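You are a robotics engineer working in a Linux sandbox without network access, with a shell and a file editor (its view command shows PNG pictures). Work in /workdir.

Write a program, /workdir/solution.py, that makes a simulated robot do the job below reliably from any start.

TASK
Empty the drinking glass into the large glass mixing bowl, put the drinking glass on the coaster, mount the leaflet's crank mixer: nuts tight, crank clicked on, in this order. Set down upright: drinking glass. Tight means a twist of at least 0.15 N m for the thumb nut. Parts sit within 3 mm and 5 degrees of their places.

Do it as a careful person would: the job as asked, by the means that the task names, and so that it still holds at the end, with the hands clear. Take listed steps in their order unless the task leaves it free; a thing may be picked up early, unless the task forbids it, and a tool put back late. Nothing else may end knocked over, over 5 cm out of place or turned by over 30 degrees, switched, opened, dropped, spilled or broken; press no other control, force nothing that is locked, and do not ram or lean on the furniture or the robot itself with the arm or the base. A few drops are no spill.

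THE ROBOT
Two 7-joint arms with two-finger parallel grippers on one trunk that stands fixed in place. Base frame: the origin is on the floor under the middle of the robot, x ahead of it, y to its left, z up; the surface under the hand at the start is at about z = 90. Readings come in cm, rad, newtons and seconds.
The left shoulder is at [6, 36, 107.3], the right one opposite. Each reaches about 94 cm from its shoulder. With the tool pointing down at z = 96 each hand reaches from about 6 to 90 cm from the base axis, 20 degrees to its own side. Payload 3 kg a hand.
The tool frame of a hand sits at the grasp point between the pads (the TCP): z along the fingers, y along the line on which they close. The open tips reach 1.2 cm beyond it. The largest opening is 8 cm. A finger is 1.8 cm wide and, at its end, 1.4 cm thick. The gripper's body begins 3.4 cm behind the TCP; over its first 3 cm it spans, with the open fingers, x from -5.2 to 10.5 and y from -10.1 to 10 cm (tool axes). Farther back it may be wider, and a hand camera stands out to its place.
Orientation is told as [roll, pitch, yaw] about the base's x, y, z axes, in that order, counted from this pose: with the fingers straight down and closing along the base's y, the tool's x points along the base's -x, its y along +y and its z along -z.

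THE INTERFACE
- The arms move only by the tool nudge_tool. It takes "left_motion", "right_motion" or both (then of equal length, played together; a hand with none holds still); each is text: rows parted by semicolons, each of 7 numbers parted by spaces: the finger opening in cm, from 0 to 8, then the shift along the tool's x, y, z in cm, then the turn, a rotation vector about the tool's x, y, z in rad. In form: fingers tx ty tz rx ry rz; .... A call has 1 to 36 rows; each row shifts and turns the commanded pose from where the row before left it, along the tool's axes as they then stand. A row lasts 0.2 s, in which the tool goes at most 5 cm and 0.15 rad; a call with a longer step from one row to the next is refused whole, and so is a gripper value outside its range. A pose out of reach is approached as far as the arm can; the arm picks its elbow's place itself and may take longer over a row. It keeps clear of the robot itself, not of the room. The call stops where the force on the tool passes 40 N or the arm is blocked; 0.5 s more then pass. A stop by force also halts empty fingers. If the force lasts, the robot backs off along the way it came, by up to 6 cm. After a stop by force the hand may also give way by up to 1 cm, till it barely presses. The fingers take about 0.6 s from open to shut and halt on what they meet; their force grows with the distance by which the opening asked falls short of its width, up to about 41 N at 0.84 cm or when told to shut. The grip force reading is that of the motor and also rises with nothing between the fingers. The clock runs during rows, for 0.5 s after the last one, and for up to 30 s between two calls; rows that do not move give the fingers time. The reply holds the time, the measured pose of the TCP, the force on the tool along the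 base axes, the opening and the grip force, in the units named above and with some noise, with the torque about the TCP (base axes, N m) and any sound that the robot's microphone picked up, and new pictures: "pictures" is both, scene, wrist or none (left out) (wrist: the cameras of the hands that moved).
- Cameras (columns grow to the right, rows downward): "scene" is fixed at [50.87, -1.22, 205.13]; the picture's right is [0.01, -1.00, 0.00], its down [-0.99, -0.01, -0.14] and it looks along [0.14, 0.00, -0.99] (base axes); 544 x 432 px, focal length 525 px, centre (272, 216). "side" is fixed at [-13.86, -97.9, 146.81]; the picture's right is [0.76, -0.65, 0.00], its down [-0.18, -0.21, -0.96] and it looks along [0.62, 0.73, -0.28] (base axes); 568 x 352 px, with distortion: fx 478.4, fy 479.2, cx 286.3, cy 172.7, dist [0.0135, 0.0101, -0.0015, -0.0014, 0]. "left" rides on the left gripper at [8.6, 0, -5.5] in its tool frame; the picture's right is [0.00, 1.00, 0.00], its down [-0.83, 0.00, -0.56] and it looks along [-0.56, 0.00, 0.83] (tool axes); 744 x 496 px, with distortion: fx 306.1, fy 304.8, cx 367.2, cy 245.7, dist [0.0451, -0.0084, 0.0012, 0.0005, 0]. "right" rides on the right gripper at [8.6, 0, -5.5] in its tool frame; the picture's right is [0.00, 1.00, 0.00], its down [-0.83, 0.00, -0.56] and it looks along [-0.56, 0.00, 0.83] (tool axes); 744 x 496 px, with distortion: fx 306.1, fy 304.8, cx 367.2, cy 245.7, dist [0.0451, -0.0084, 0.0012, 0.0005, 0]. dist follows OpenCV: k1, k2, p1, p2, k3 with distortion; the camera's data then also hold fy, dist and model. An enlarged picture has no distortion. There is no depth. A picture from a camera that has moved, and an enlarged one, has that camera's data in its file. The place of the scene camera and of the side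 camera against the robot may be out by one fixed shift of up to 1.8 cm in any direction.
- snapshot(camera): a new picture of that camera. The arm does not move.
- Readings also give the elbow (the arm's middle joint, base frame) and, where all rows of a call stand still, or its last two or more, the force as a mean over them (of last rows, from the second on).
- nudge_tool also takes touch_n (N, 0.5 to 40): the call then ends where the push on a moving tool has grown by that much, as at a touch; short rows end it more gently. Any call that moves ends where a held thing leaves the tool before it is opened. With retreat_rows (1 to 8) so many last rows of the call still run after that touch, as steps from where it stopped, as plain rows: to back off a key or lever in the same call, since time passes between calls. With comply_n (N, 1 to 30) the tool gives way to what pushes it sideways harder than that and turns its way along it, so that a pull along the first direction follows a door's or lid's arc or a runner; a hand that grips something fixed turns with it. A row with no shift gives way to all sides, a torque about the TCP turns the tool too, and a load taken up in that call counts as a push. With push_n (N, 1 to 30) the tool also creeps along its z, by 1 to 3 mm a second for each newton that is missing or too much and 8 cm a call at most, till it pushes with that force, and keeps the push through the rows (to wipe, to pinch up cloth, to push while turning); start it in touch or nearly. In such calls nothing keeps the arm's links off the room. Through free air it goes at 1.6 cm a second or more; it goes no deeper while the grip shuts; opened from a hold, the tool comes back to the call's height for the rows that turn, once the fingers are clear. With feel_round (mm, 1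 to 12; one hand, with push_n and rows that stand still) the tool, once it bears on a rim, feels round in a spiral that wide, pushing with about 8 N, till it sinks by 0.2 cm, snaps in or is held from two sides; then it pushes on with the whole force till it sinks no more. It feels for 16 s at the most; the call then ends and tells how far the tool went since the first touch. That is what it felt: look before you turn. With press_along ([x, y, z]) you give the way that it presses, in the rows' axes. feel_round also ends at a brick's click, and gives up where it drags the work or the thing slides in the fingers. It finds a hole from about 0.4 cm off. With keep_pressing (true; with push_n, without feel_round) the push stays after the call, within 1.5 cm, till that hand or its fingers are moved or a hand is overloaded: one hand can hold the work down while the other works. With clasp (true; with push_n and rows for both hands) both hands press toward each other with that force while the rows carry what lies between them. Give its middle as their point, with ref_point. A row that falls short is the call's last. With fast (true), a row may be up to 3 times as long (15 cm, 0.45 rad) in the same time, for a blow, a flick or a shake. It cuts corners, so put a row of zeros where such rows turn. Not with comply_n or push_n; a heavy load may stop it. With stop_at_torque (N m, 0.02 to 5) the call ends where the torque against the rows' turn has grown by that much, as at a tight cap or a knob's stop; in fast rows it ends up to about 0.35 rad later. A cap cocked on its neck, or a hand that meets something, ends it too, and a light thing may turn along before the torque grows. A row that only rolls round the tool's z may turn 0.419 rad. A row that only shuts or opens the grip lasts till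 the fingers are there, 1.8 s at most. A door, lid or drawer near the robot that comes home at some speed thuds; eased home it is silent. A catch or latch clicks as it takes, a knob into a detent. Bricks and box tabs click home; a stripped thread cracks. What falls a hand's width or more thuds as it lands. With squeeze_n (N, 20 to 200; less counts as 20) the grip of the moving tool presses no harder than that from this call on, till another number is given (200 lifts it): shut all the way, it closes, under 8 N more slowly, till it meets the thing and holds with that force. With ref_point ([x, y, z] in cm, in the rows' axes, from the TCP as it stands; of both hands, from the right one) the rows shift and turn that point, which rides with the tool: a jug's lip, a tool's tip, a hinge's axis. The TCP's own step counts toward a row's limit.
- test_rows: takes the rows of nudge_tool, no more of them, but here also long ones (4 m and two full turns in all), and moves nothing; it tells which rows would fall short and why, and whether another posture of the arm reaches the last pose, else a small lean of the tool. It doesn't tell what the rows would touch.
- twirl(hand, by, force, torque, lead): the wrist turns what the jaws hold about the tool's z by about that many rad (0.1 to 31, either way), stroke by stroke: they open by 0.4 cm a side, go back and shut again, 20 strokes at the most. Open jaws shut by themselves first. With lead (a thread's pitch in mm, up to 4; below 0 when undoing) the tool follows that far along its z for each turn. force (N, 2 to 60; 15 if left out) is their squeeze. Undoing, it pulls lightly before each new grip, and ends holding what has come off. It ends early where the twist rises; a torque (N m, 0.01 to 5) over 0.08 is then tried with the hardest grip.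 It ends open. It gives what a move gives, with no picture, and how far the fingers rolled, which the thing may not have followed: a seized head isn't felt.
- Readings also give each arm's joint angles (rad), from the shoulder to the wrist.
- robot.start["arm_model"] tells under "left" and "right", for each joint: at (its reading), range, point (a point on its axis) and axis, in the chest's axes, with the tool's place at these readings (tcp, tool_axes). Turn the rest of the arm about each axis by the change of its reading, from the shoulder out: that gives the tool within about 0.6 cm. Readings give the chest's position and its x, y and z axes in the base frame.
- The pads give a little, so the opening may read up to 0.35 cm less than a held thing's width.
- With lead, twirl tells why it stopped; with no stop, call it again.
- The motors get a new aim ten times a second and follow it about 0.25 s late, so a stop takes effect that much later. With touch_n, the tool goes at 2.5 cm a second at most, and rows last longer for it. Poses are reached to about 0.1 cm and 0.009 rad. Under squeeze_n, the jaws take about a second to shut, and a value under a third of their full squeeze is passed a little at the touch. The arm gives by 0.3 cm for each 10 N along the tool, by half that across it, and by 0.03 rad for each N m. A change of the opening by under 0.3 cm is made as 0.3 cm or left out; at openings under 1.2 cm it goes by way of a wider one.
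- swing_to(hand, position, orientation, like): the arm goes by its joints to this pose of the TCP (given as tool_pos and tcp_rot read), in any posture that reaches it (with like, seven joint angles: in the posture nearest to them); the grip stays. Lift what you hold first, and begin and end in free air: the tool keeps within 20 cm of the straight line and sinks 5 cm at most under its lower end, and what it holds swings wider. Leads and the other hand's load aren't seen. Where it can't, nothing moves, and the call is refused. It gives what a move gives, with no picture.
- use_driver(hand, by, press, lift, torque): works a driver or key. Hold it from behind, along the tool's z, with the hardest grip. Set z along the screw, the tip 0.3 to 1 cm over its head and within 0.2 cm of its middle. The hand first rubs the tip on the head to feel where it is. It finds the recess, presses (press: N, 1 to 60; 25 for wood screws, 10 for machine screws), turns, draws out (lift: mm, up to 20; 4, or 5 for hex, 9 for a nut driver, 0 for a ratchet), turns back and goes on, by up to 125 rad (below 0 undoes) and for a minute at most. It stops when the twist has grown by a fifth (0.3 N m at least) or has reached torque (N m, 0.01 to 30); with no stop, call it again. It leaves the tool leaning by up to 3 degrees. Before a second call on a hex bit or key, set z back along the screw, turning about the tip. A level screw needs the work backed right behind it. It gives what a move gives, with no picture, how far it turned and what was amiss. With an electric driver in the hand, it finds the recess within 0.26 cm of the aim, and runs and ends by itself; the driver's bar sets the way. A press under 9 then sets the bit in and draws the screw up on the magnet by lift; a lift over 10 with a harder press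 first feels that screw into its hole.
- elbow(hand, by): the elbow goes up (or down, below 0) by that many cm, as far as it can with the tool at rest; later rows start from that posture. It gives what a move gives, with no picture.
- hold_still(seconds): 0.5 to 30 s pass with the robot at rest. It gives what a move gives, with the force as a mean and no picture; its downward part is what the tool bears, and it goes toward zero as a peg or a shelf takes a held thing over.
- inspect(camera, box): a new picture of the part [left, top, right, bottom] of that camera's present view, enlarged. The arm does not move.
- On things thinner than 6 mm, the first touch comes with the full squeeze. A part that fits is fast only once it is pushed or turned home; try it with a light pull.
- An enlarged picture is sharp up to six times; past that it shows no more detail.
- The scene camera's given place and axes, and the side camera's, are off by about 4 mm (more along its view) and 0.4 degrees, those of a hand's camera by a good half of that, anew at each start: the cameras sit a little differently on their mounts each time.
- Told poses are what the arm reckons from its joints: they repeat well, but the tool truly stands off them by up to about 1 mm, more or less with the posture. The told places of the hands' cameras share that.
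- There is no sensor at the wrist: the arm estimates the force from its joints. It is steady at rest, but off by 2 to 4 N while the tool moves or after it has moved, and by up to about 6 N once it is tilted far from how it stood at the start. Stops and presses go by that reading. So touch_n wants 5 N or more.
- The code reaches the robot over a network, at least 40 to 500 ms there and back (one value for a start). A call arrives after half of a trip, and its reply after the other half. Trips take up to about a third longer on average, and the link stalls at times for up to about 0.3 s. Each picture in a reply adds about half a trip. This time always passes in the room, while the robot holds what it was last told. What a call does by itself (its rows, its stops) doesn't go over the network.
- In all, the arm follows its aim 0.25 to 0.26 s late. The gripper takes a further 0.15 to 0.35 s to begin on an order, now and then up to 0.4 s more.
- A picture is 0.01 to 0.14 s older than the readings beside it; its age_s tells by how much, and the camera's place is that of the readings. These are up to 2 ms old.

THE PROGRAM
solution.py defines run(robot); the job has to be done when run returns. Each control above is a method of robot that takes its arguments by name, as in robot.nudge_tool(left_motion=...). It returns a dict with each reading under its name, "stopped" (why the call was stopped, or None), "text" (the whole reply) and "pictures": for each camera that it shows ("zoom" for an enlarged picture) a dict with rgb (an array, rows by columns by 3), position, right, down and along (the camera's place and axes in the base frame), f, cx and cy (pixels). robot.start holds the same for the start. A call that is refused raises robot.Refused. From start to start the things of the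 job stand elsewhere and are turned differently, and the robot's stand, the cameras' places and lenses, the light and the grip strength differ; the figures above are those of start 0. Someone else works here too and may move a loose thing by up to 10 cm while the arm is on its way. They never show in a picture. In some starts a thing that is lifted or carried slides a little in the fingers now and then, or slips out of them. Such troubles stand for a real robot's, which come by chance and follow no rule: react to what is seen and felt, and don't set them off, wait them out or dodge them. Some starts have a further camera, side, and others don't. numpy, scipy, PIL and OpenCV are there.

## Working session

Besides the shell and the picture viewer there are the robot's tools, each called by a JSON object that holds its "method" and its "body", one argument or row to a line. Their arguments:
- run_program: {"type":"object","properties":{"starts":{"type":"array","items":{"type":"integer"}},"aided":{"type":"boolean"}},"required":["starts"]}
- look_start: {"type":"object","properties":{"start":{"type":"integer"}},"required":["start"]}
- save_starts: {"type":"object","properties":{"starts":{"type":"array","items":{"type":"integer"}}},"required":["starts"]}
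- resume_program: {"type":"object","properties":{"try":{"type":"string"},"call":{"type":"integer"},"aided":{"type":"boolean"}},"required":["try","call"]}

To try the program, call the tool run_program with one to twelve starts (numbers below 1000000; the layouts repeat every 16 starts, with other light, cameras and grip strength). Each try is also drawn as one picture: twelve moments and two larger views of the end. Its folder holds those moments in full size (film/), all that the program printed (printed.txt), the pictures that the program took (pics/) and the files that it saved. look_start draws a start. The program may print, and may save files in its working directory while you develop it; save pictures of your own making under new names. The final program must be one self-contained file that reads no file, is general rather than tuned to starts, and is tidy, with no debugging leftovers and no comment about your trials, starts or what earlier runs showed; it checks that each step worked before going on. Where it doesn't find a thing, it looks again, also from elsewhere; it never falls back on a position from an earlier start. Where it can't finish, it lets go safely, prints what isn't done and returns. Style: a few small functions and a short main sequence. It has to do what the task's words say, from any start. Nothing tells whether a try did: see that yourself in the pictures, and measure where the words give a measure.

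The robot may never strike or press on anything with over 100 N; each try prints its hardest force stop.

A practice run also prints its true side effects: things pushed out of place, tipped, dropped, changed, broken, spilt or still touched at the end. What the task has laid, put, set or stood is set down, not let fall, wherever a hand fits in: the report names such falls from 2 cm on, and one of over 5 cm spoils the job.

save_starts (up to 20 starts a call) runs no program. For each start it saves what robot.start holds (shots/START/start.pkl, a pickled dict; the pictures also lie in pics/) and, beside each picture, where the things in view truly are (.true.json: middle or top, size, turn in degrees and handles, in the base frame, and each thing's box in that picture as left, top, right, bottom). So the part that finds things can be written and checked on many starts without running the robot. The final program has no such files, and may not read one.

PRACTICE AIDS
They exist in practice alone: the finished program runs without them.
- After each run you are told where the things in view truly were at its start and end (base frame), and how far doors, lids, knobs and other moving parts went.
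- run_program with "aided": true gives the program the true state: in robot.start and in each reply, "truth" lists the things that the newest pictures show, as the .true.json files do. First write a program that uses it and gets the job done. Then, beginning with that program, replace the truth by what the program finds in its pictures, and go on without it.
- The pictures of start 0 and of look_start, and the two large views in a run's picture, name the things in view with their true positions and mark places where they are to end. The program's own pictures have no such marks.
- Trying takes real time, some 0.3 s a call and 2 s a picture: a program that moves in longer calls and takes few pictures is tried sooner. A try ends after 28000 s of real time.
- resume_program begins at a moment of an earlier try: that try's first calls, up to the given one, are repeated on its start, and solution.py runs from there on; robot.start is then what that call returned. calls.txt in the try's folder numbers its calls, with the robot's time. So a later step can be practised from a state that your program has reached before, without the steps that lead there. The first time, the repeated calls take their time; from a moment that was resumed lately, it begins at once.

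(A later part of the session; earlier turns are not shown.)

```bash
cd /workdir && wc -l src/*.py dev/hooks.py && cat src/a_geo.py src/b_shapes.py
```

```text
  164 src/a_geo.py
   79 src/b_shapes.py
  103 src/c_vis.py
  238 src/d_find.py
  140 src/e_arm.py
  246 src/f_plan.py
  375 src/g_job.py
  174 src/h_main.py
  131 dev/hooks.py
 1650 total
"""Pours the glass into the bowl, sets it on the coaster and mounts the crank mixer.

Lengths are in cm and angles in rad. A pose is a 4 x 4 matrix in the base frame.
Things are found by fitting their shapes to the pictures of the hand cameras.
"""
from collections import namedtuple
from functools import lru_cache
from itertools import accumulate, product

import cv2
import numpy as np
from numpy import cos, pi, radians, sin
from numpy.linalg import inv, norm
from scipy.spatial import ConvexHull, cKDTree

TABLE = 90.0
X, Y, Z = np.eye(3)


class Trouble(Exception):
    """A step did not work."""


# ---------------------------------------------------------------- poses

def turn(axis, angle=1.0):
    pose = np.eye(4)
    pose[:3, :3] = cv2.Rodrigues(np.asarray(axis, float) * angle)[0]
    return pose


def shift(x=0.0, y=0.0, z=0.0):
    pose = np.eye(4)
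    pose[:3, 3] = x, y, z
    return pose


def frame(axes, origin):
    return np.r_[np.transpose([*axes, origin]), [[0, 0, 0, 1]]]


def about(point, pose):
    return shift(*point) @ pose @ shift(*-np.asarray(point, float))


def apply(pose, points):
    return np.asarray(points, float) @ pose[:3, :3].T + pose[:3, 3]


def place(pose):
    return pose[:3, 3]


def rotvec(pose, start=np.eye(4)):
    return cv2.Rodrigues(pose[:3, :3] @ start[:3, :3].T)[0].ravel()


def heading(vector):
    return np.arctan2(vector[1], vector[0])


def unit(vectors):
    return vectors / (norm(vectors, axis=-1, keepdims=True) + 1e-12)


def tool_pose(position, yaw=0.0, pitch=0.0, roll=0.0):
    return shift(*position) @ turn(Z, yaw) @ turn(Y, pitch) @ turn(X, roll) @ turn(Y, pi)


def between(start, end, step, angle):
    """Poses on the straight way from start (left out) to end."""
    way, spin = place(end) - place(start), rotvec(end, start)
    count = int(max(norm(way) / step, norm(spin) / angle)) + 1
    return [shift(*way * t) @ about(place(start), turn(spin, t)) @ start for t in np.arange(1, count + 1) / count]


# ---------------------------------------------------------------- shapes

def circle(radius, z, x=0.0, y=0.0, count=24, start=0.0, end=2 * pi):
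    angles = np.linspace(start, end, count, endpoint=end - start < 6)
    return np.c_[x + radius * cos(angles), y + radius * sin(angles), np.full(count, z)]


def lathe(*profile, x=0.0, y=0.0, count=24):
    return np.vstack([circle(radius, z, x, y, count) for radius, z in profile])


def box(xs, ys, zs):
    xs, ys, zs = [(-v, v) if np.isscalar(v) else v for v in (xs, ys, zs)]
    return np.array(list(product(xs, ys, zs)), float)


def hull_edges(points, spacing):
    """Face planes of a convex piece, and samples of its edges: point, tangent, both normals, length."""
    hull = ConvexHull(points)
    samples = []
    for face, corners in enumerate(hull.simplices):
        for k, other in enumerate(hull.neighbors[face]):
            first, second = hull.equations[[face, other], :3]
            if face < other and first @ second < 0.99999:
                a, b = points[np.delete(corners, k)]
                count = int(norm(b - a) / spacing) + 1
                samples += [[*a + (b - a) * (i + 0.5) / count, *unit(b - a), *first, *second, norm(b - a) / count]
                            for i in range(count)]
    return np.unique(hull.equations.round(5), axis=0), np.array(samples)


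def loop_edges(loop, normal=Z):
    """Samples of a closed line on a face."""
    sides = np.roll(loop, -1, 0) - loop
    normals = np.tile(normal, (len(loop), 2))
    return np.c_[loop + sides / 2, unit(sides), normals, norm(sides, axis=1)]


PLAIN, DARK, RED, RIM, HIDDEN = range(5)


class Shape:
    """Convex pieces and lines on them, each with its tone, and further points that are in the way."""

    def __init__(self, pieces=(), lines=(), bulk=(), spacing=0.3):
        self.solids, samples, tones, sharp = [], [np.zeros((0, 13))], [], []
        for tone, points in pieces:
            planes, edges = hull_edges(points, spacing)
            middle = points.mean(0)
            self.solids.append((planes, middle, norm(points - middle, axis=1).max()))
            samples.append(edges)
            tones += [tone] * len(edges)
            sharp += list((edges[:, 6:9] * edges[:, 9:12]).sum(1) < 0.75)
        for tone, loop in lines:
            samples.append(loop_edges(loop))
            tones += [tone] * len(loop)
            sharp += [True] * len(loop)
        self.edges, self.tones, self.sharp = np.vstack(samples), np.array(tones), np.array(sharp, bool)
        self.corners = np.vstack([*[points for _, points in pieces], *bulk])
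        cloud = np.vstack([self.edges[:, :3], *bulk])
        self.cloud = cloud[np.unique((cloud / 0.45).round(), axis=0, return_index=True)[1]]

    def distance(self, points, reach):
        """How near the points come to the pieces, up to reach."""
        for planes, middle, radius in self.solids:
            near = points[((points - middle) ** 2).sum(1) < (radius + reach) ** 2]
            if len(near):
                reach = min(reach, (near @ planes[:, :3].T + planes[:, 3]).max(1).min())
        return reach

    def hides(self, points, eye, swell=-0.03):
        """Which of the points lie behind a piece, as seen from eye."""
        hidden = np.zeros(len(points), bool)
        rays = points - eye
        for planes, middle, radius in self.solids:
            near = norm(np.cross(unit(rays), middle - eye), axis=1) < radius + 1
            slope = rays[near] @ planes[:, :3].T + 1e-9
            meet = (swell - planes[:, 3] - planes[:, :3] @ eye) / slope
            hidden[near] |= np.where(slope < 0, meet, 0).max(1) < np.where(slope > 0, meet, 1).min(1).clip(None, 1)
        return hidden

    def outline(self, eye):
        """Indices of the edge samples seen from eye, and which of them lie on the silhouette."""
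        rays = eye - self.edges[:, :3]
        first, second = (rays * self.edges[:, 6:9]).sum(1) > 0, (rays * self.edges[:, 9:12]).sum(1) > 0
        seen = np.flatnonzero(((first != second) | (first & self.sharp) | (self.tones == RIM)) & (self.tones != HIDDEN))
        seen = seen[~self.hides(self.edges[seen, :3], eye)]
        return seen, (first != second)[seen]


def both_ends(items):
    return items + [(tone, points * [-1, -1, 1]) for tone, points in items]


def arc_piece(inner, outer, low, high, start, end):
    return np.vstack([circle(r, z, count=3, start=start, end=end) for r in (inner, outer) for z in (low, high)])


def bowl_shape(radius, height):
    wall = [circle(radius * np.interp(z / height, [0, 0.15, 0.3, 0.5, 0.75, 1], [0.45, 0.62, 0.75, 0.87, 0.96, 1]), z,
                   count=120) for z in np.linspace(0, height, 14)]
    return Shape(lines=[(RIM, circle(radius - 0.2, height - 0.15, count=120))], bulk=wall)


def board_shape(length, width, *pieces):
    top = list(product(np.arange(-length / 2, length / 2, 0.8), np.arange(-width / 2, width / 2, 0.8), [0.8]))
    return Shape([(PLAIN, box(length / 2, width / 2, (0, 0.8))), *pieces], bulk=[top], spacing=0.5)


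def leaflet_shape():
    """A leaning sheet, known by its edges and by the first and the last of its pictures."""
    face = shift(-9.65) @ turn(Y, -pi / 3)
    prints = [circle(4.2, 0, 6.9, -15.1, 40), circle(4.45, 0, 0, 15.1, 40) * [0.78, 1, 1] + 19.5 * X]
    sheet = list(product(np.linspace(0, 30.6, 36), np.linspace(-21, 21, 50), [0]))
    return Shape([(PLAIN, apply(face, box((0.4, 30.6), 21, (-0.1, 0))))], [(PLAIN, apply(face, loop)) for loop in prints * 2],
                 [apply(face, sheet)], spacing=1)


STUD, HOLE = 8.2, 2.15

# Small features that matter are listed several times, to weigh more in a fit.
SHAPES = {
    'bridge': Shape(both_ends([(PLAIN, lathe((0.9, 0), (0.9, 0.6), x=STUD)),
                               *[(PLAIN, lathe((0.3, 0.6), (0.3, 2.65), (0.2, 2.8), x=STUD, count=12))] * 6,
                               *[(HIDDEN, arc_piece(10.4, 12.2, -2.2, -0.4, a, a + 0.18)) for a in (-0.36, -0.18, 0, 0.18)]])
                    + [(PLAIN, box(10.8, 2.4, (-1, 0)))],
                    both_ends([(PLAIN, circle(1.575, 0, HOLE, count=36))])),
    'gearbox': Shape([(RED, box(9.6, 2, (0, 0.4))),
                      (RED, np.vstack([box(4.04 - inset, 2.07 - inset, (0.4, z))
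                                       for inset, z in ((0, 2.6), (0.07, 2.82), (0.24, 2.95), (0.44, 2.97))])),
                      (PLAIN, lathe((1.1, 3), (1.1, 3.28))), (PLAIN, lathe((0.49, 3.28), (0.49, 4.55), (0.38, 4.7)))],
                     both_ends([(PLAIN, circle(0.39, 0.4, STUD, count=16))]) * 5),
    'beater': Shape([(DARK, lathe((1.88, 0), (1.88, 0.4))), (DARK, lathe((1.5, 0), (1.5, -0.85), (1.2, -1.4))),
                     (PLAIN, lathe((0.7, 0.4), (0.7, 1.85), (0.45, 2.1), count=16)),
                     (PLAIN, lathe((0.25, -1.4), (0.25, -3.85), count=12)),
                     (PLAIN, lathe((0.25, -3.85), (1.05, -5.5), (1.35, -6.9), (1.35, -8.1), (0.88, -9.2), (0.1, -9.6), count=16))]),
    'nut': Shape([(DARK, lathe((1.33, 0.62), (1.33, 1.48), (1.24, 1.6))), (HIDDEN, lathe((0.7, 0), (0.7, 0.62), count=12))],
                 [(PLAIN, circle(0.32, 1.6, count=12))] * 3),
    'crank': Shape([(PLAIN, lathe((1.1, 0), (1.1, 1.9))), (PLAIN, box((0.85, 6.25), 0.65, (0, 1.1))),
                    (DARK, lathe((0.65, 1.1), (1.2, 3.3), (1.2, 4.05), (0.8, 4.6), x=5.6))]),
    'glass': Shape([(HIDDEN, lathe((3, 0), (4.06, 10.6)))], [(RIM, circle(4.0, 10.8, count=72))]),
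    'bowl': bowl_shape(11.4, 10.3),
    'side bowl': bowl_shape(9.9, 9.0),
    'coaster': Shape([(PLAIN, lathe((4.8, 0), (4.8, 0.6), count=48))]),
    'mixer board': board_shape(34, 23, (PLAIN, box((3.8, 15.8), (-8.4, -4), (10.7, 11.2))),
                               *[(PLAIN, box(0.27, 0.27, (0.8, 10.7)) + (9.8 + x, y - 6.2, 0))
                                 for x, y in product((-5.7, 5.7), (-1.9, 1.9))]),
    'crank board': board_shape(13, 15, *[(PLAIN, lathe((0.25, 0.8), (0.25, 1.6), x=-3.5, y=y, count=8)) for y in (-3.5, 3.5)]),
    'leaflet': leaflet_shape(),
}

PALM = Shape([(HIDDEN, points) for points in (
    np.r_[box(1.8, 9.6, (-3.4, -3.4)), box(2.1, 10.2, (-4.4, -10.7))], box((-5.2, -2), 1.6, (-8.4, -4.4)),
    box((7.3, 10.9), 1.3, (-8.6, -4.9)), np.r_[box((2, 4), 0.8, (-10.7, -9)), box((8, 9), 0.8, (-8.6, -7))],
    lathe((4.6, -9.5), (4.6, -17), count=12), box(3, 9.5, (-16, -10.7)))], spacing=2)


@lru_cache
def fingers(opening):
    pad = box(0.9, (0, 1.35), (-0.6, 1.2))
    shank = np.r_[box(0.9, (0.7, 1.35), (-0.6, -0.6)), box(1.05, (0.7, 2.45), (-2.2, -3.4))]
    return Shape(both_ends([(HIDDEN, points + Y * opening / 2) for points in (pad, shank)]), spacing=2)


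# The dark sides of the open pads that face the camera, without their ragged inner edges.
OPEN_PADS = Shape([(DARK, box((0.89, 0.9), (4.2 * side, 4.87 * side), (-0.56, 0.92))) for side in (1, -1)], spacing=0.05)
OPEN_PADS.tones[abs(OPEN_PADS.edges[:, 1]) < 4.25] = HIDDEN
```

```bash
cd /workdir && cat src/c_vis.py src/d_find.py
```

```text
# ---------------------------------------------------------------- pictures

class View:
    """A picture with its camera's pose and the things that may hide others in it."""

    def __init__(self, picture, correction=np.eye(4), screens=()):
        self.camera = correction @ frame([picture[key] for key in ('right', 'down', 'along')], picture['position'])
        self.eye = place(self.camera)
        self.focal = np.array([picture['f'], picture.get('fy', picture['f'])])
        self.centre = np.array([picture['cx'], picture['cy']]) - 0.5
        self.lens = picture.get('dist', np.zeros(5))
        self.image = np.log(picture['rgb'].astype(np.float32) + 16)
        self.screens, self.layers = list(screens), {}

    def project(self, points):
        local = (points - self.eye) @ self.camera[:3, :3]
        x, y = np.moveaxis((local[..., :2] / np.maximum(local[..., 2:], 0.1)).clip(-2, 2), -1, 0)
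        k1, k2, p1, p2, _ = self.lens
        r2 = x * x + y * y
        scale = 1 + k1 * r2 + k2 * r2 * r2 + 2 * (p1 * y + p2 * x)
        return (np.stack([x * scale + p2 * r2, y * scale + p1 * r2], -1) * self.focal + self.centre).astype(np.float32)

    def sees(self, points, screens=()):
        pixels = self.project(points)
        seen = ((pixels > 2) & (pixels < np.array(self.image.shape[1::-1]) - 3)).all(1)
        for shape, pose in [*self.screens, *screens]:
            seen[seen] = ~shape.hides(apply(inv(pose), points[seen]), apply(inv(pose), self.eye), 0.06)
        return seen

    def sample(self, pixels, level=0):
        """The log colours at the pixels, blurred over some 2 ** (level / 2) of them."""
        if level not in self.layers:
            self.layers[level] = cv2.GaussianBlur(self.image, None, 0.7 * 2 ** (level / 2))
        return cv2.remap(self.layers[level], pixels, None, cv2.INTER_LINEAR, borderMode=cv2.BORDER_REPLICATE)


OFFSETS = np.arange(-13, 14)


def match_edges(shape, pose, view, spread, screens=()):
    """For each edge sample in view: its place, the direction across it, how far off the
    picture shows an edge, that edge's strength (0 to 1) and the length that the sample stands for."""
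    index, on_outline = shape.outline(apply(inv(pose), view.eye))
    seen = view.sees(apply(pose, shape.edges[index, :3]), screens)
    edges, tones, on_outline = shape.edges[index[seen]], shape.tones[index[seen]], on_outline[seen]
    if len(edges) < 3:
        return np.zeros((0, 9))
    points, tangents = apply(pose, edges[:, :3]), edges[:, 3:6] @ pose[:3, :3].T
    rays = points - view.eye
    across = np.cross(unit(rays), tangents)
    lengths = edges[:, 12] * norm(across, axis=1)
    across = unit(across) * np.sign((across * ((edges[:, 6:9] + edges[:, 9:12]) @ pose[:3, :3].T)).sum(1) + 1e-9)[:, None]
    pixel = np.median(rays @ view.camera[:3, 2]) / view.focal[0]
    step = max(spread / 4, 0.6 * pixel, 0.05 * (tones == RIM).any())
    lines = points[:, None] + OFFSETS[:, None] * step * across[:, None]
    level = int(max(0, 2 * np.log2(step / pixel / 0.7)))
    slide = 2 * step * tangents[:, None]
    before, after = view.sample(view.project(lines - slide), level), view.sample(view.project(lines + slide), level)
    colours = (before + after + view.sample(view.project(lines), level)) / 3
    change = colours[:, 4:] - colours[:, :-4]
    tone = np.where(on_outline | (tones == RIM), tones, PLAIN)[:, None]
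    ridge = cv2.blur(colours.mean(2), (3, 1))
    ridge = cv2.morphologyEx(ridge, cv2.MORPH_BLACKHAT, np.ones((1, int(0.45 / step) * 2 + 3)))[:, 2:-2]
    response = np.select([tone == DARK, tone == RED, tone == RIM],
                         [change.mean(2), change[..., 1] - change[..., 0], cv2.blur(ridge, (int(0.15 / step) * 2 + 1, 1))],
                         norm(change, axis=2) / 1.7)
    left, middle, right = response[:, :-2], response[:, 1:-1], response[:, 2:]
    contrast = (middle - 0.5 * norm(after - before, axis=2)[:, 3:-3] / 1.7).clip(0)
    strength = np.where((middle > left) & (middle >= right), contrast ** 2, 0)
    strength /= strength + np.where(tone == PLAIN, 0.07, 0.2) ** 2
    offsets = step * (OFFSETS[3:-3] + ((left - right) / (2 * (left + right - 2 * middle) - 1e-9)).clip(-0.5, 0.5))
    best = np.arange(len(points)), (strength * np.exp(-0.5 * (offsets / (6 * step)) ** 2)).argmax(1)
    return np.c_[points, across, offsets[best], strength[best], lengths]


def support(matches, tolerance):
    """The share of a shape's visible edges that the pictures bear out."""
    agree = matches[:, 7] * np.exp(-0.5 * (matches[:, 6] / tolerance) ** 2)
    return agree @ matches[:, 8] / (matches[:, 8].sum() + 2)


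def fit(shape, guess, views, doubt, spreads=(0.5, 0.25, 0.12, 0.06), axes=None, screens=()):
    """The pose near guess that suits the views best, and its support.

    doubt: how far guess may be off along and about the axes (the base's, if none are given)."""
    axes = shift(*place(guess)) if axes is None else axes
    change, pose = np.zeros(6), guess
    for spread in np.repeat(spreads, 2):
        matches = np.vstack([match_edges(shape, pose, view, spread, screens) for view in views])
        points, across = apply(inv(axes), matches[:, :3]), matches[:, 3:6] @ axes[:3, :3]
        slopes, step = np.c_[across, np.cross(points - change[:3], across)], np.zeros(6)
        for _ in range(4):
            left = matches[:, 6] - slopes @ step
            weights = matches[:, 7] * matches[:, 8] / (1 + (left / spread * 1.5) ** 2) ** 2 / spread ** 2
            prior = np.asarray(doubt, float) ** -2
            step = np.linalg.solve((slopes.T * weights) @ slopes + np.diag(prior),
                                   (slopes.T * weights) @ matches[:, 6] - prior * change)
        change = change + step
        pose = axes @ shift(*change[:3]) @ turn(change[3:]) @ inv(axes) @ guess
    matches[:, 6] -= slopes @ step
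    return pose, support(matches, max(spreads[-1], 0.08))


# ---------------------------------------------------------------- finding things

CELL = 0.3
GRID = np.stack(np.meshgrid(np.arange(26, 116, CELL), np.arange(-72, 72, CELL), indexing='ij'), -1)


def stands_out(colours, size, how):
    return cv2.morphologyEx(colours.mean(2), how, np.ones((int(size / CELL) | 1,) * 2))


CUES = {
    'dark': lambda c: stands_out(c, 6, cv2.MORPH_BLACKHAT) * 2.5 - 0.8,
    'line': lambda c: stands_out(c, 1.2, cv2.MORPH_BLACKHAT) * 5 - 0.2,
    'faint line': lambda c: stands_out(c, 1.2, cv2.MORPH_BLACKHAT) * 16 - 0.5,
    'busy': lambda c: stands_out(c, 1.6, cv2.MORPH_GRADIENT) * 12 - 1.6,
    'white': lambda c: c.mean(2) * 1.5 + 0.3,
    'red': lambda c: (c @ [1, -1, 0] - abs(c @ [0, 1, -1])) * 2.5,
    'tan': lambda c: c @ [2.5, 0, -2.5],
    'green': lambda c: np.where(abs(c @ [1, 0, -1]) < 0.3, c @ [-8, 16, -8] + 0.2, 0),
}


def overhead(views, z, cue):
    """A map of how strongly the views show a cue at height z."""
    points = np.dstack([GRID, np.full(GRID.shape[:2], z)])
    coarse = points[2::4, 2::4]
    total, count = 0, 0.5
    for view in views:
        seen = view.sees(coarse.reshape(-1, 3)).reshape(coarse.shape[:2]) & (norm(coarse - view.eye, axis=2) < 62)
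        seen = cv2.resize(seen.astype(np.float32), GRID.shape[1::-1]) > 0.99
        colours = view.sample(view.project(points), 1)
        total = total + seen * CUES[cue](colours - np.median(colours[seen][::7], axis=0)).clip(0, 1)
        count = count + seen
    return (total / count).astype(np.float32)


def peaks(chart, size, count, least=0.1):
    """Poses on the table where a map looks like a ring or disc (outer, inner radius) or a bar ([length, width])."""
    bar = isinstance(size, list)
    span = np.arange(-(reach := int((norm(size) / 2 if bar else size[0]) / CELL) + 6), reach + 1) * CELL
    x, y = np.meshgrid(span, span, indexing='ij')
    yaws = np.linspace(0, pi, int(size[0] * max(1, 2 / size[1])), endpoint=False) if bar else [0.0]
    scores = []
    for yaw in yaws:
        if bar:
            out = np.maximum(abs(x * cos(yaw) + y * sin(yaw)) - size[0] / 2, abs(y * cos(yaw) - x * sin(yaw)) - size[1] / 2)
        else:
            out = np.maximum(np.hypot(x, y) - size[0], size[1] - np.hypot(x, y))
        inside, around = (out <= 0) & (out > -2.5), (out > 0.3) & (out < 1.5)
        scores.append(cv2.filter2D(chart, -1, (inside / inside.sum() - around / around.sum()).astype(np.float32)))
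    best, found = np.max(scores, 0), []
    while len(found) < count and best.max() > least:
        at = np.unravel_index(best.argmax(), best.shape)
        found.append(shift(*GRID[at], TABLE) @ turn(Z, yaws[int(np.argmax([score[at] for score in scores]))]))
        best[norm(GRID - GRID[at], axis=2) < max(2, 0.3 * size[0])] = 0
    return found


ROUND = ('beater', 'nut', 'glass', 'bowl', 'side bowl', 'coaster')
TUMBLING = ('beater', 'crank')
MATS = {'mixer board': 0.8, 'crank board': 0.8, 'coaster': 0.6}


def all_ways(pose, count):
    return [turn(Z, angle) @ pose for angle in np.arange(count) * 2 * pi / count]


def resting(kind, pose):
    """The pose, moved so that such a thing stands with its middle on the origin."""
    points = apply(pose, SHAPES[kind].corners)
    return shift(*-(points.min(0) + points.max(0))[:2] / 2, -points[:, 2].min()) @ pose


def stands_level(kind, pose):
    return kind not in TUMBLING and pose[2, 2] > 0.994


def doubt_of(kind, pose):
    """How far a thing may be off a known pose, along and about the base's axes."""
    return [0.6, 0.6, 0.08, 0.004, 0.004, 0.1] if stands_level(kind, pose) else [0.6, 0.6, 0.2, 0.09, 0.09, 0.1]


FALLEN_NUT = [pose for tilt, count in ((0.78, 8), (pi / 2, 8), (pi, 1)) for pose in all_ways(resting('nut', turn(Y, tilt)), count)]


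class Thing:
    """base: the thing on which it has been seated, if any."""

    def __init__(self, kind, pose, score=1.0):
        self.kind, self.shape, self.pose, self.score = kind, SHAPES[kind], pose, score
        self.base, self.tight = None, False

    def settle(self, things):
        """Lets the thing rest on the table or a mat, and gives a lying beater a level y axis."""
        if self.kind != 'beater' and self.pose[2, 2] > 0.994:
            self.pose = shift(*self.at) @ turn(Z, heading(self.pose[:3, 0]))
        points = apply(self.pose, self.shape.corners)
        heights = points[:, 2] - TABLE
        for mat in [thing for thing in things if thing.kind in MATS and self.kind not in MATS]:
            heights -= MATS[mat.kind] * (abs(apply(inv(mat.pose), points)[:, :2]) < mat.shape.corners.max(0)[:2]).all(1)
        if abs(heights.min()) < 0.7 and not self.hangs:
            self.pose = shift(z=-heights.min()) @ self.pose
        if self.kind == 'beater' and not self.hangs:
            self.pose = self.pose @ turn(Z, heading(-self.pose[2]))

    def refit(self, views, doubt, screens, axes=None, guess=None):
        """The pose near the known one that suits the views, and its support. A round thing keeps its spin."""
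        guess = self.pose if guess is None else guess
        pose, score = fit(self.shape, guess, views, doubt, axes=axes, screens=screens)
        return pose @ turn(Z, rotvec(inv(pose) @ guess)[2] * (self.kind in ROUND)), score

    def search(self, views, screens):
        """The best of the fits from the known pose and, if that has little support, from poses round it."""
        finds = [self.refit(views, doubt_of(self.kind, self.pose), screens)]
        if finds[0][1] < 0.62:
            guesses = [shift(*apply(spin, 0.5 * X)) @ self.pose for spin in all_ways(shift(), 6)]
            if self.kind in TUMBLING:
                guesses += [about(self.at, turn(Z, angle)) @ self.pose for angle in (0.2, -0.2)]
            if self.kind == 'nut' and not self.base:
                foot = shift(*self.middle[:2], apply(self.pose, self.shape.corners)[:, 2].min())
                guesses += [foot @ rest for rest in (shift(), *FALLEN_NUT)]
            finds += [self.refit(views, doubt_of(self.kind, guess), screens, guess=guess) for guess in guesses]
        return max(finds, key=lambda find: find[1] + 0.03 * (find is finds[0]))

    def distance(self, pose):
        """How far the thing is from a pose, at its farthest corner."""
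        return norm(apply(self.pose, self.shape.corners) - apply(pose, self.shape.corners), axis=1).max()

    @property
    def hangs(self):
        return self.kind == 'beater' and self.pose[2, 2] > 0.7

    @property
    def at(self):
        return place(self.pose)

    @property
    def middle(self):
        return apply(self.pose, self.shape.cloud.mean(0))


# For each kind: the cue that shows it, at what height and size, the number of places to try,
# the poses that it may have there, and how far it may then be off in height and in tilt.
LOOKS = {
    'bowl': [('line', 10.2, (11.5, 10.9), 2, [shift()], 0.15, 0.003)],
    'side bowl': [('line', 8.9, (10, 9.4), 4, [shift()], 0.15, 0.003)],
    'leaflet': [('faint line', 0, [42, 1], 8, [turn(Z, -pi / 2) @ shift(9.65, y) for y in range(-13, 14)], 0.1, 0.003)],
    'mixer board': [('green', 0.8, [34, 23], 3, all_ways(shift(), 2), 0.1, 0.003)],
    'crank board': [('green', 0.8, [15, 13], 4, all_ways(shift(), 4), 0.1, 0.003)],
    'bridge': [('white', 3, [21.6, 4.8], 5, [shift(x, 0, 2.8) for x in range(-5, 6)], 0.5, 0.03)],
    'gearbox': [('red', 1.3, [19.2, 4], 3, [shift(z=0.6)], 0.5, 0.03)],
    'glass': [('line', 10.8, (4.25, 3.7), 4, [shift(z=0.2)], 0.3, 0.003)],
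    'coaster': [('tan', 0.6, (4.8, 0), 4, [shift()], 0.1, 0.003)],
    'beater': [('dark', 1.9, (1.5, 0), 14, all_ways(shift(z=2.3) @ turn(Y, 1.5) @ shift(z=0.55), 16), 0.5, 0.1),
               ('dark', 11.2, (1.9, 0), 8, [shift(z=11.2), shift(z=10.4)], 0.5, 0.2)],
    'crank': [('dark', 1.9, (1.5, 0), 14, all_ways(shift(-5.6, 0, 0.7), 18)
               + all_ways(shift(z=1.9) @ turn(X, 1.43) @ shift(-5.6, 0, -3), 18)
               + all_ways(shift(z=1.9) @ turn(X, -1.43) @ shift(-5.6, 0, -3), 18), 0.4, 0.08)],
    'nut': [('dark', 1.9, (1.5, 0), 14, [shift(z=0.6)], 0.5, 0.02)],
    'fallen nut': [('dark', 1.9, (1.5, 0), 14, [shift(z=0.6) @ pose for pose in FALLEN_NUT], 0.5, 0.1)],
}


OPAQUE = ('leaflet', 'mixer board', 'bridge', 'gearbox')


def screens_of(things):
    return [(thing.shape, thing.pose) for thing in things if thing.kind in OPAQUE]


def best_views(views, point, count, screens):
    clear = [view for view in views if view.sees(point + np.eye(3) + 0.3 * Z, screens).all()]
    return sorted(clear, key=lambda view: norm(view.eye - point))[:count]


def candidates(kind, looks, views, known, spots):
    """Fits of a kind at the places where its cue shows. spots keeps the places found for each cue."""
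    shape, screens, rough = SHAPES[kind], screens_of(known), []
    for cue, z, size, count, poses, rise, tilt in looks:
        if (key := (cue, z, str(size))) not in spots:
            spots[key] = peaks(overhead(views, TABLE + z, cue), size, count, 0.2 if cue == 'dark' else 0.02)
        for spot in spots[key]:
            near = best_views(views, place(spot) + z * Z, 5, screens if cue == 'dark' else ())
            if len(near) < 2:
                continue
            guesses = sorted([spot @ pose for pose in poses], key=lambda guess: -support(np.vstack(
                [match_edges(shape, guess, view, 0.3) for view in near[:2]]), 0.3))
            doubt = [1.5, 1.5, rise, tilt, tilt, 0.2]
            rough += [(*fit(shape, guess, near[:3], doubt, (0.7, 0.35), screens=screens), near, doubt)
                      for guess in guesses[:3]]
    rough = [trial for trial in sorted(rough, key=lambda trial: -trial[1])
             if np.mean([view.sees(apply(trial[0], shape.edges[::5, :3]), screens) for view in trial[2]]) > 0.25]
    return [Thing(kind, *fit(shape, pose, near, doubt, (0.3, 0.2, 0.12), screens=screens))
            for pose, _, near, doubt in rough[:12 if kind == 'beater' else 6]]


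# What is sought, in this order; the kinds of which there are two; the support that a find needs.
SOUGHT = [['bowl', 'side bowl'], ['leaflet'], ['mixer board'], ['crank board'], ['bridge'], ['gearbox'], ['coaster'],
          ['glass'], ['crank', 'nut', 'beater'], ['fallen nut']]
TWINS = ('side bowl', 'nut', 'beater')
NEEDED = {'bowl': 0.25, 'side bowl': 0.22, 'leaflet': 0.3, 'mixer board': 0.35, 'crank board': 0.4, 'bridge': 0.45,
          'gearbox': 0.38, 'coaster': 0.35, 'glass': 0.3, 'crank': 0.4, 'nut': 0.36, 'beater': 0.25}


def overlap(one, other):
    points = apply(inv(other.pose) @ one.pose, one.shape.edges[::3, :3])
    if one.kind == other.kind or 'bowl' in one.kind and 'bowl' in other.kind:
        return norm(one.middle - other.middle) < (2 if one.kind in ('nut', 'beater') else 10)
    return other.kind not in MATS and other.shape.distance(points, 0) < -0.4


def find_things(views, known):
    """The known things and all others that the views show."""
    def lacking(kind):
        return sum(thing.kind == kind for thing in things) < 1 + (kind in TWINS)
    things, spots = list(known), {}
    for group in SOUGHT:
        finds = [thing for name in group if lacking(kind := name.removeprefix('fallen '))
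                 for thing in candidates(kind, LOOKS[name], views, things, spots)]
        for thing in sorted(finds, key=lambda find: -find.score):
            if lacking(thing.kind) and thing.score > NEEDED[thing.kind] and not any(overlap(thing, other) for other in things):
                thing.settle(things)
                things.append(thing)
    return things


def find_clutter(views, things):
    """The spots of the table on which something else lies, and places where it is bare."""
    busy = GRID[::3, ::3][overhead(views, TABLE + 1, 'busy')[::3, ::3] > 0.55]
    unknown = busy[cKDTree(busy).query(busy, 8)[0][:, -1] < 2]
    for thing in things:
        distances = cKDTree(apply(thing.pose, thing.shape.cloud)[:, :2]).query(unknown)[0]
        unknown = unknown[distances > (2 if 'board' in thing.kind else 6)]
    taken = cKDTree(np.vstack([busy, *[apply(thing.pose, thing.shape.cloud)[:, :2] for thing in things]]))
    places = np.array(list(product(range(35, 56, 4), range(-32, 33, 4))))
    return unknown, places[taken.query(places)[0] > 9]
```

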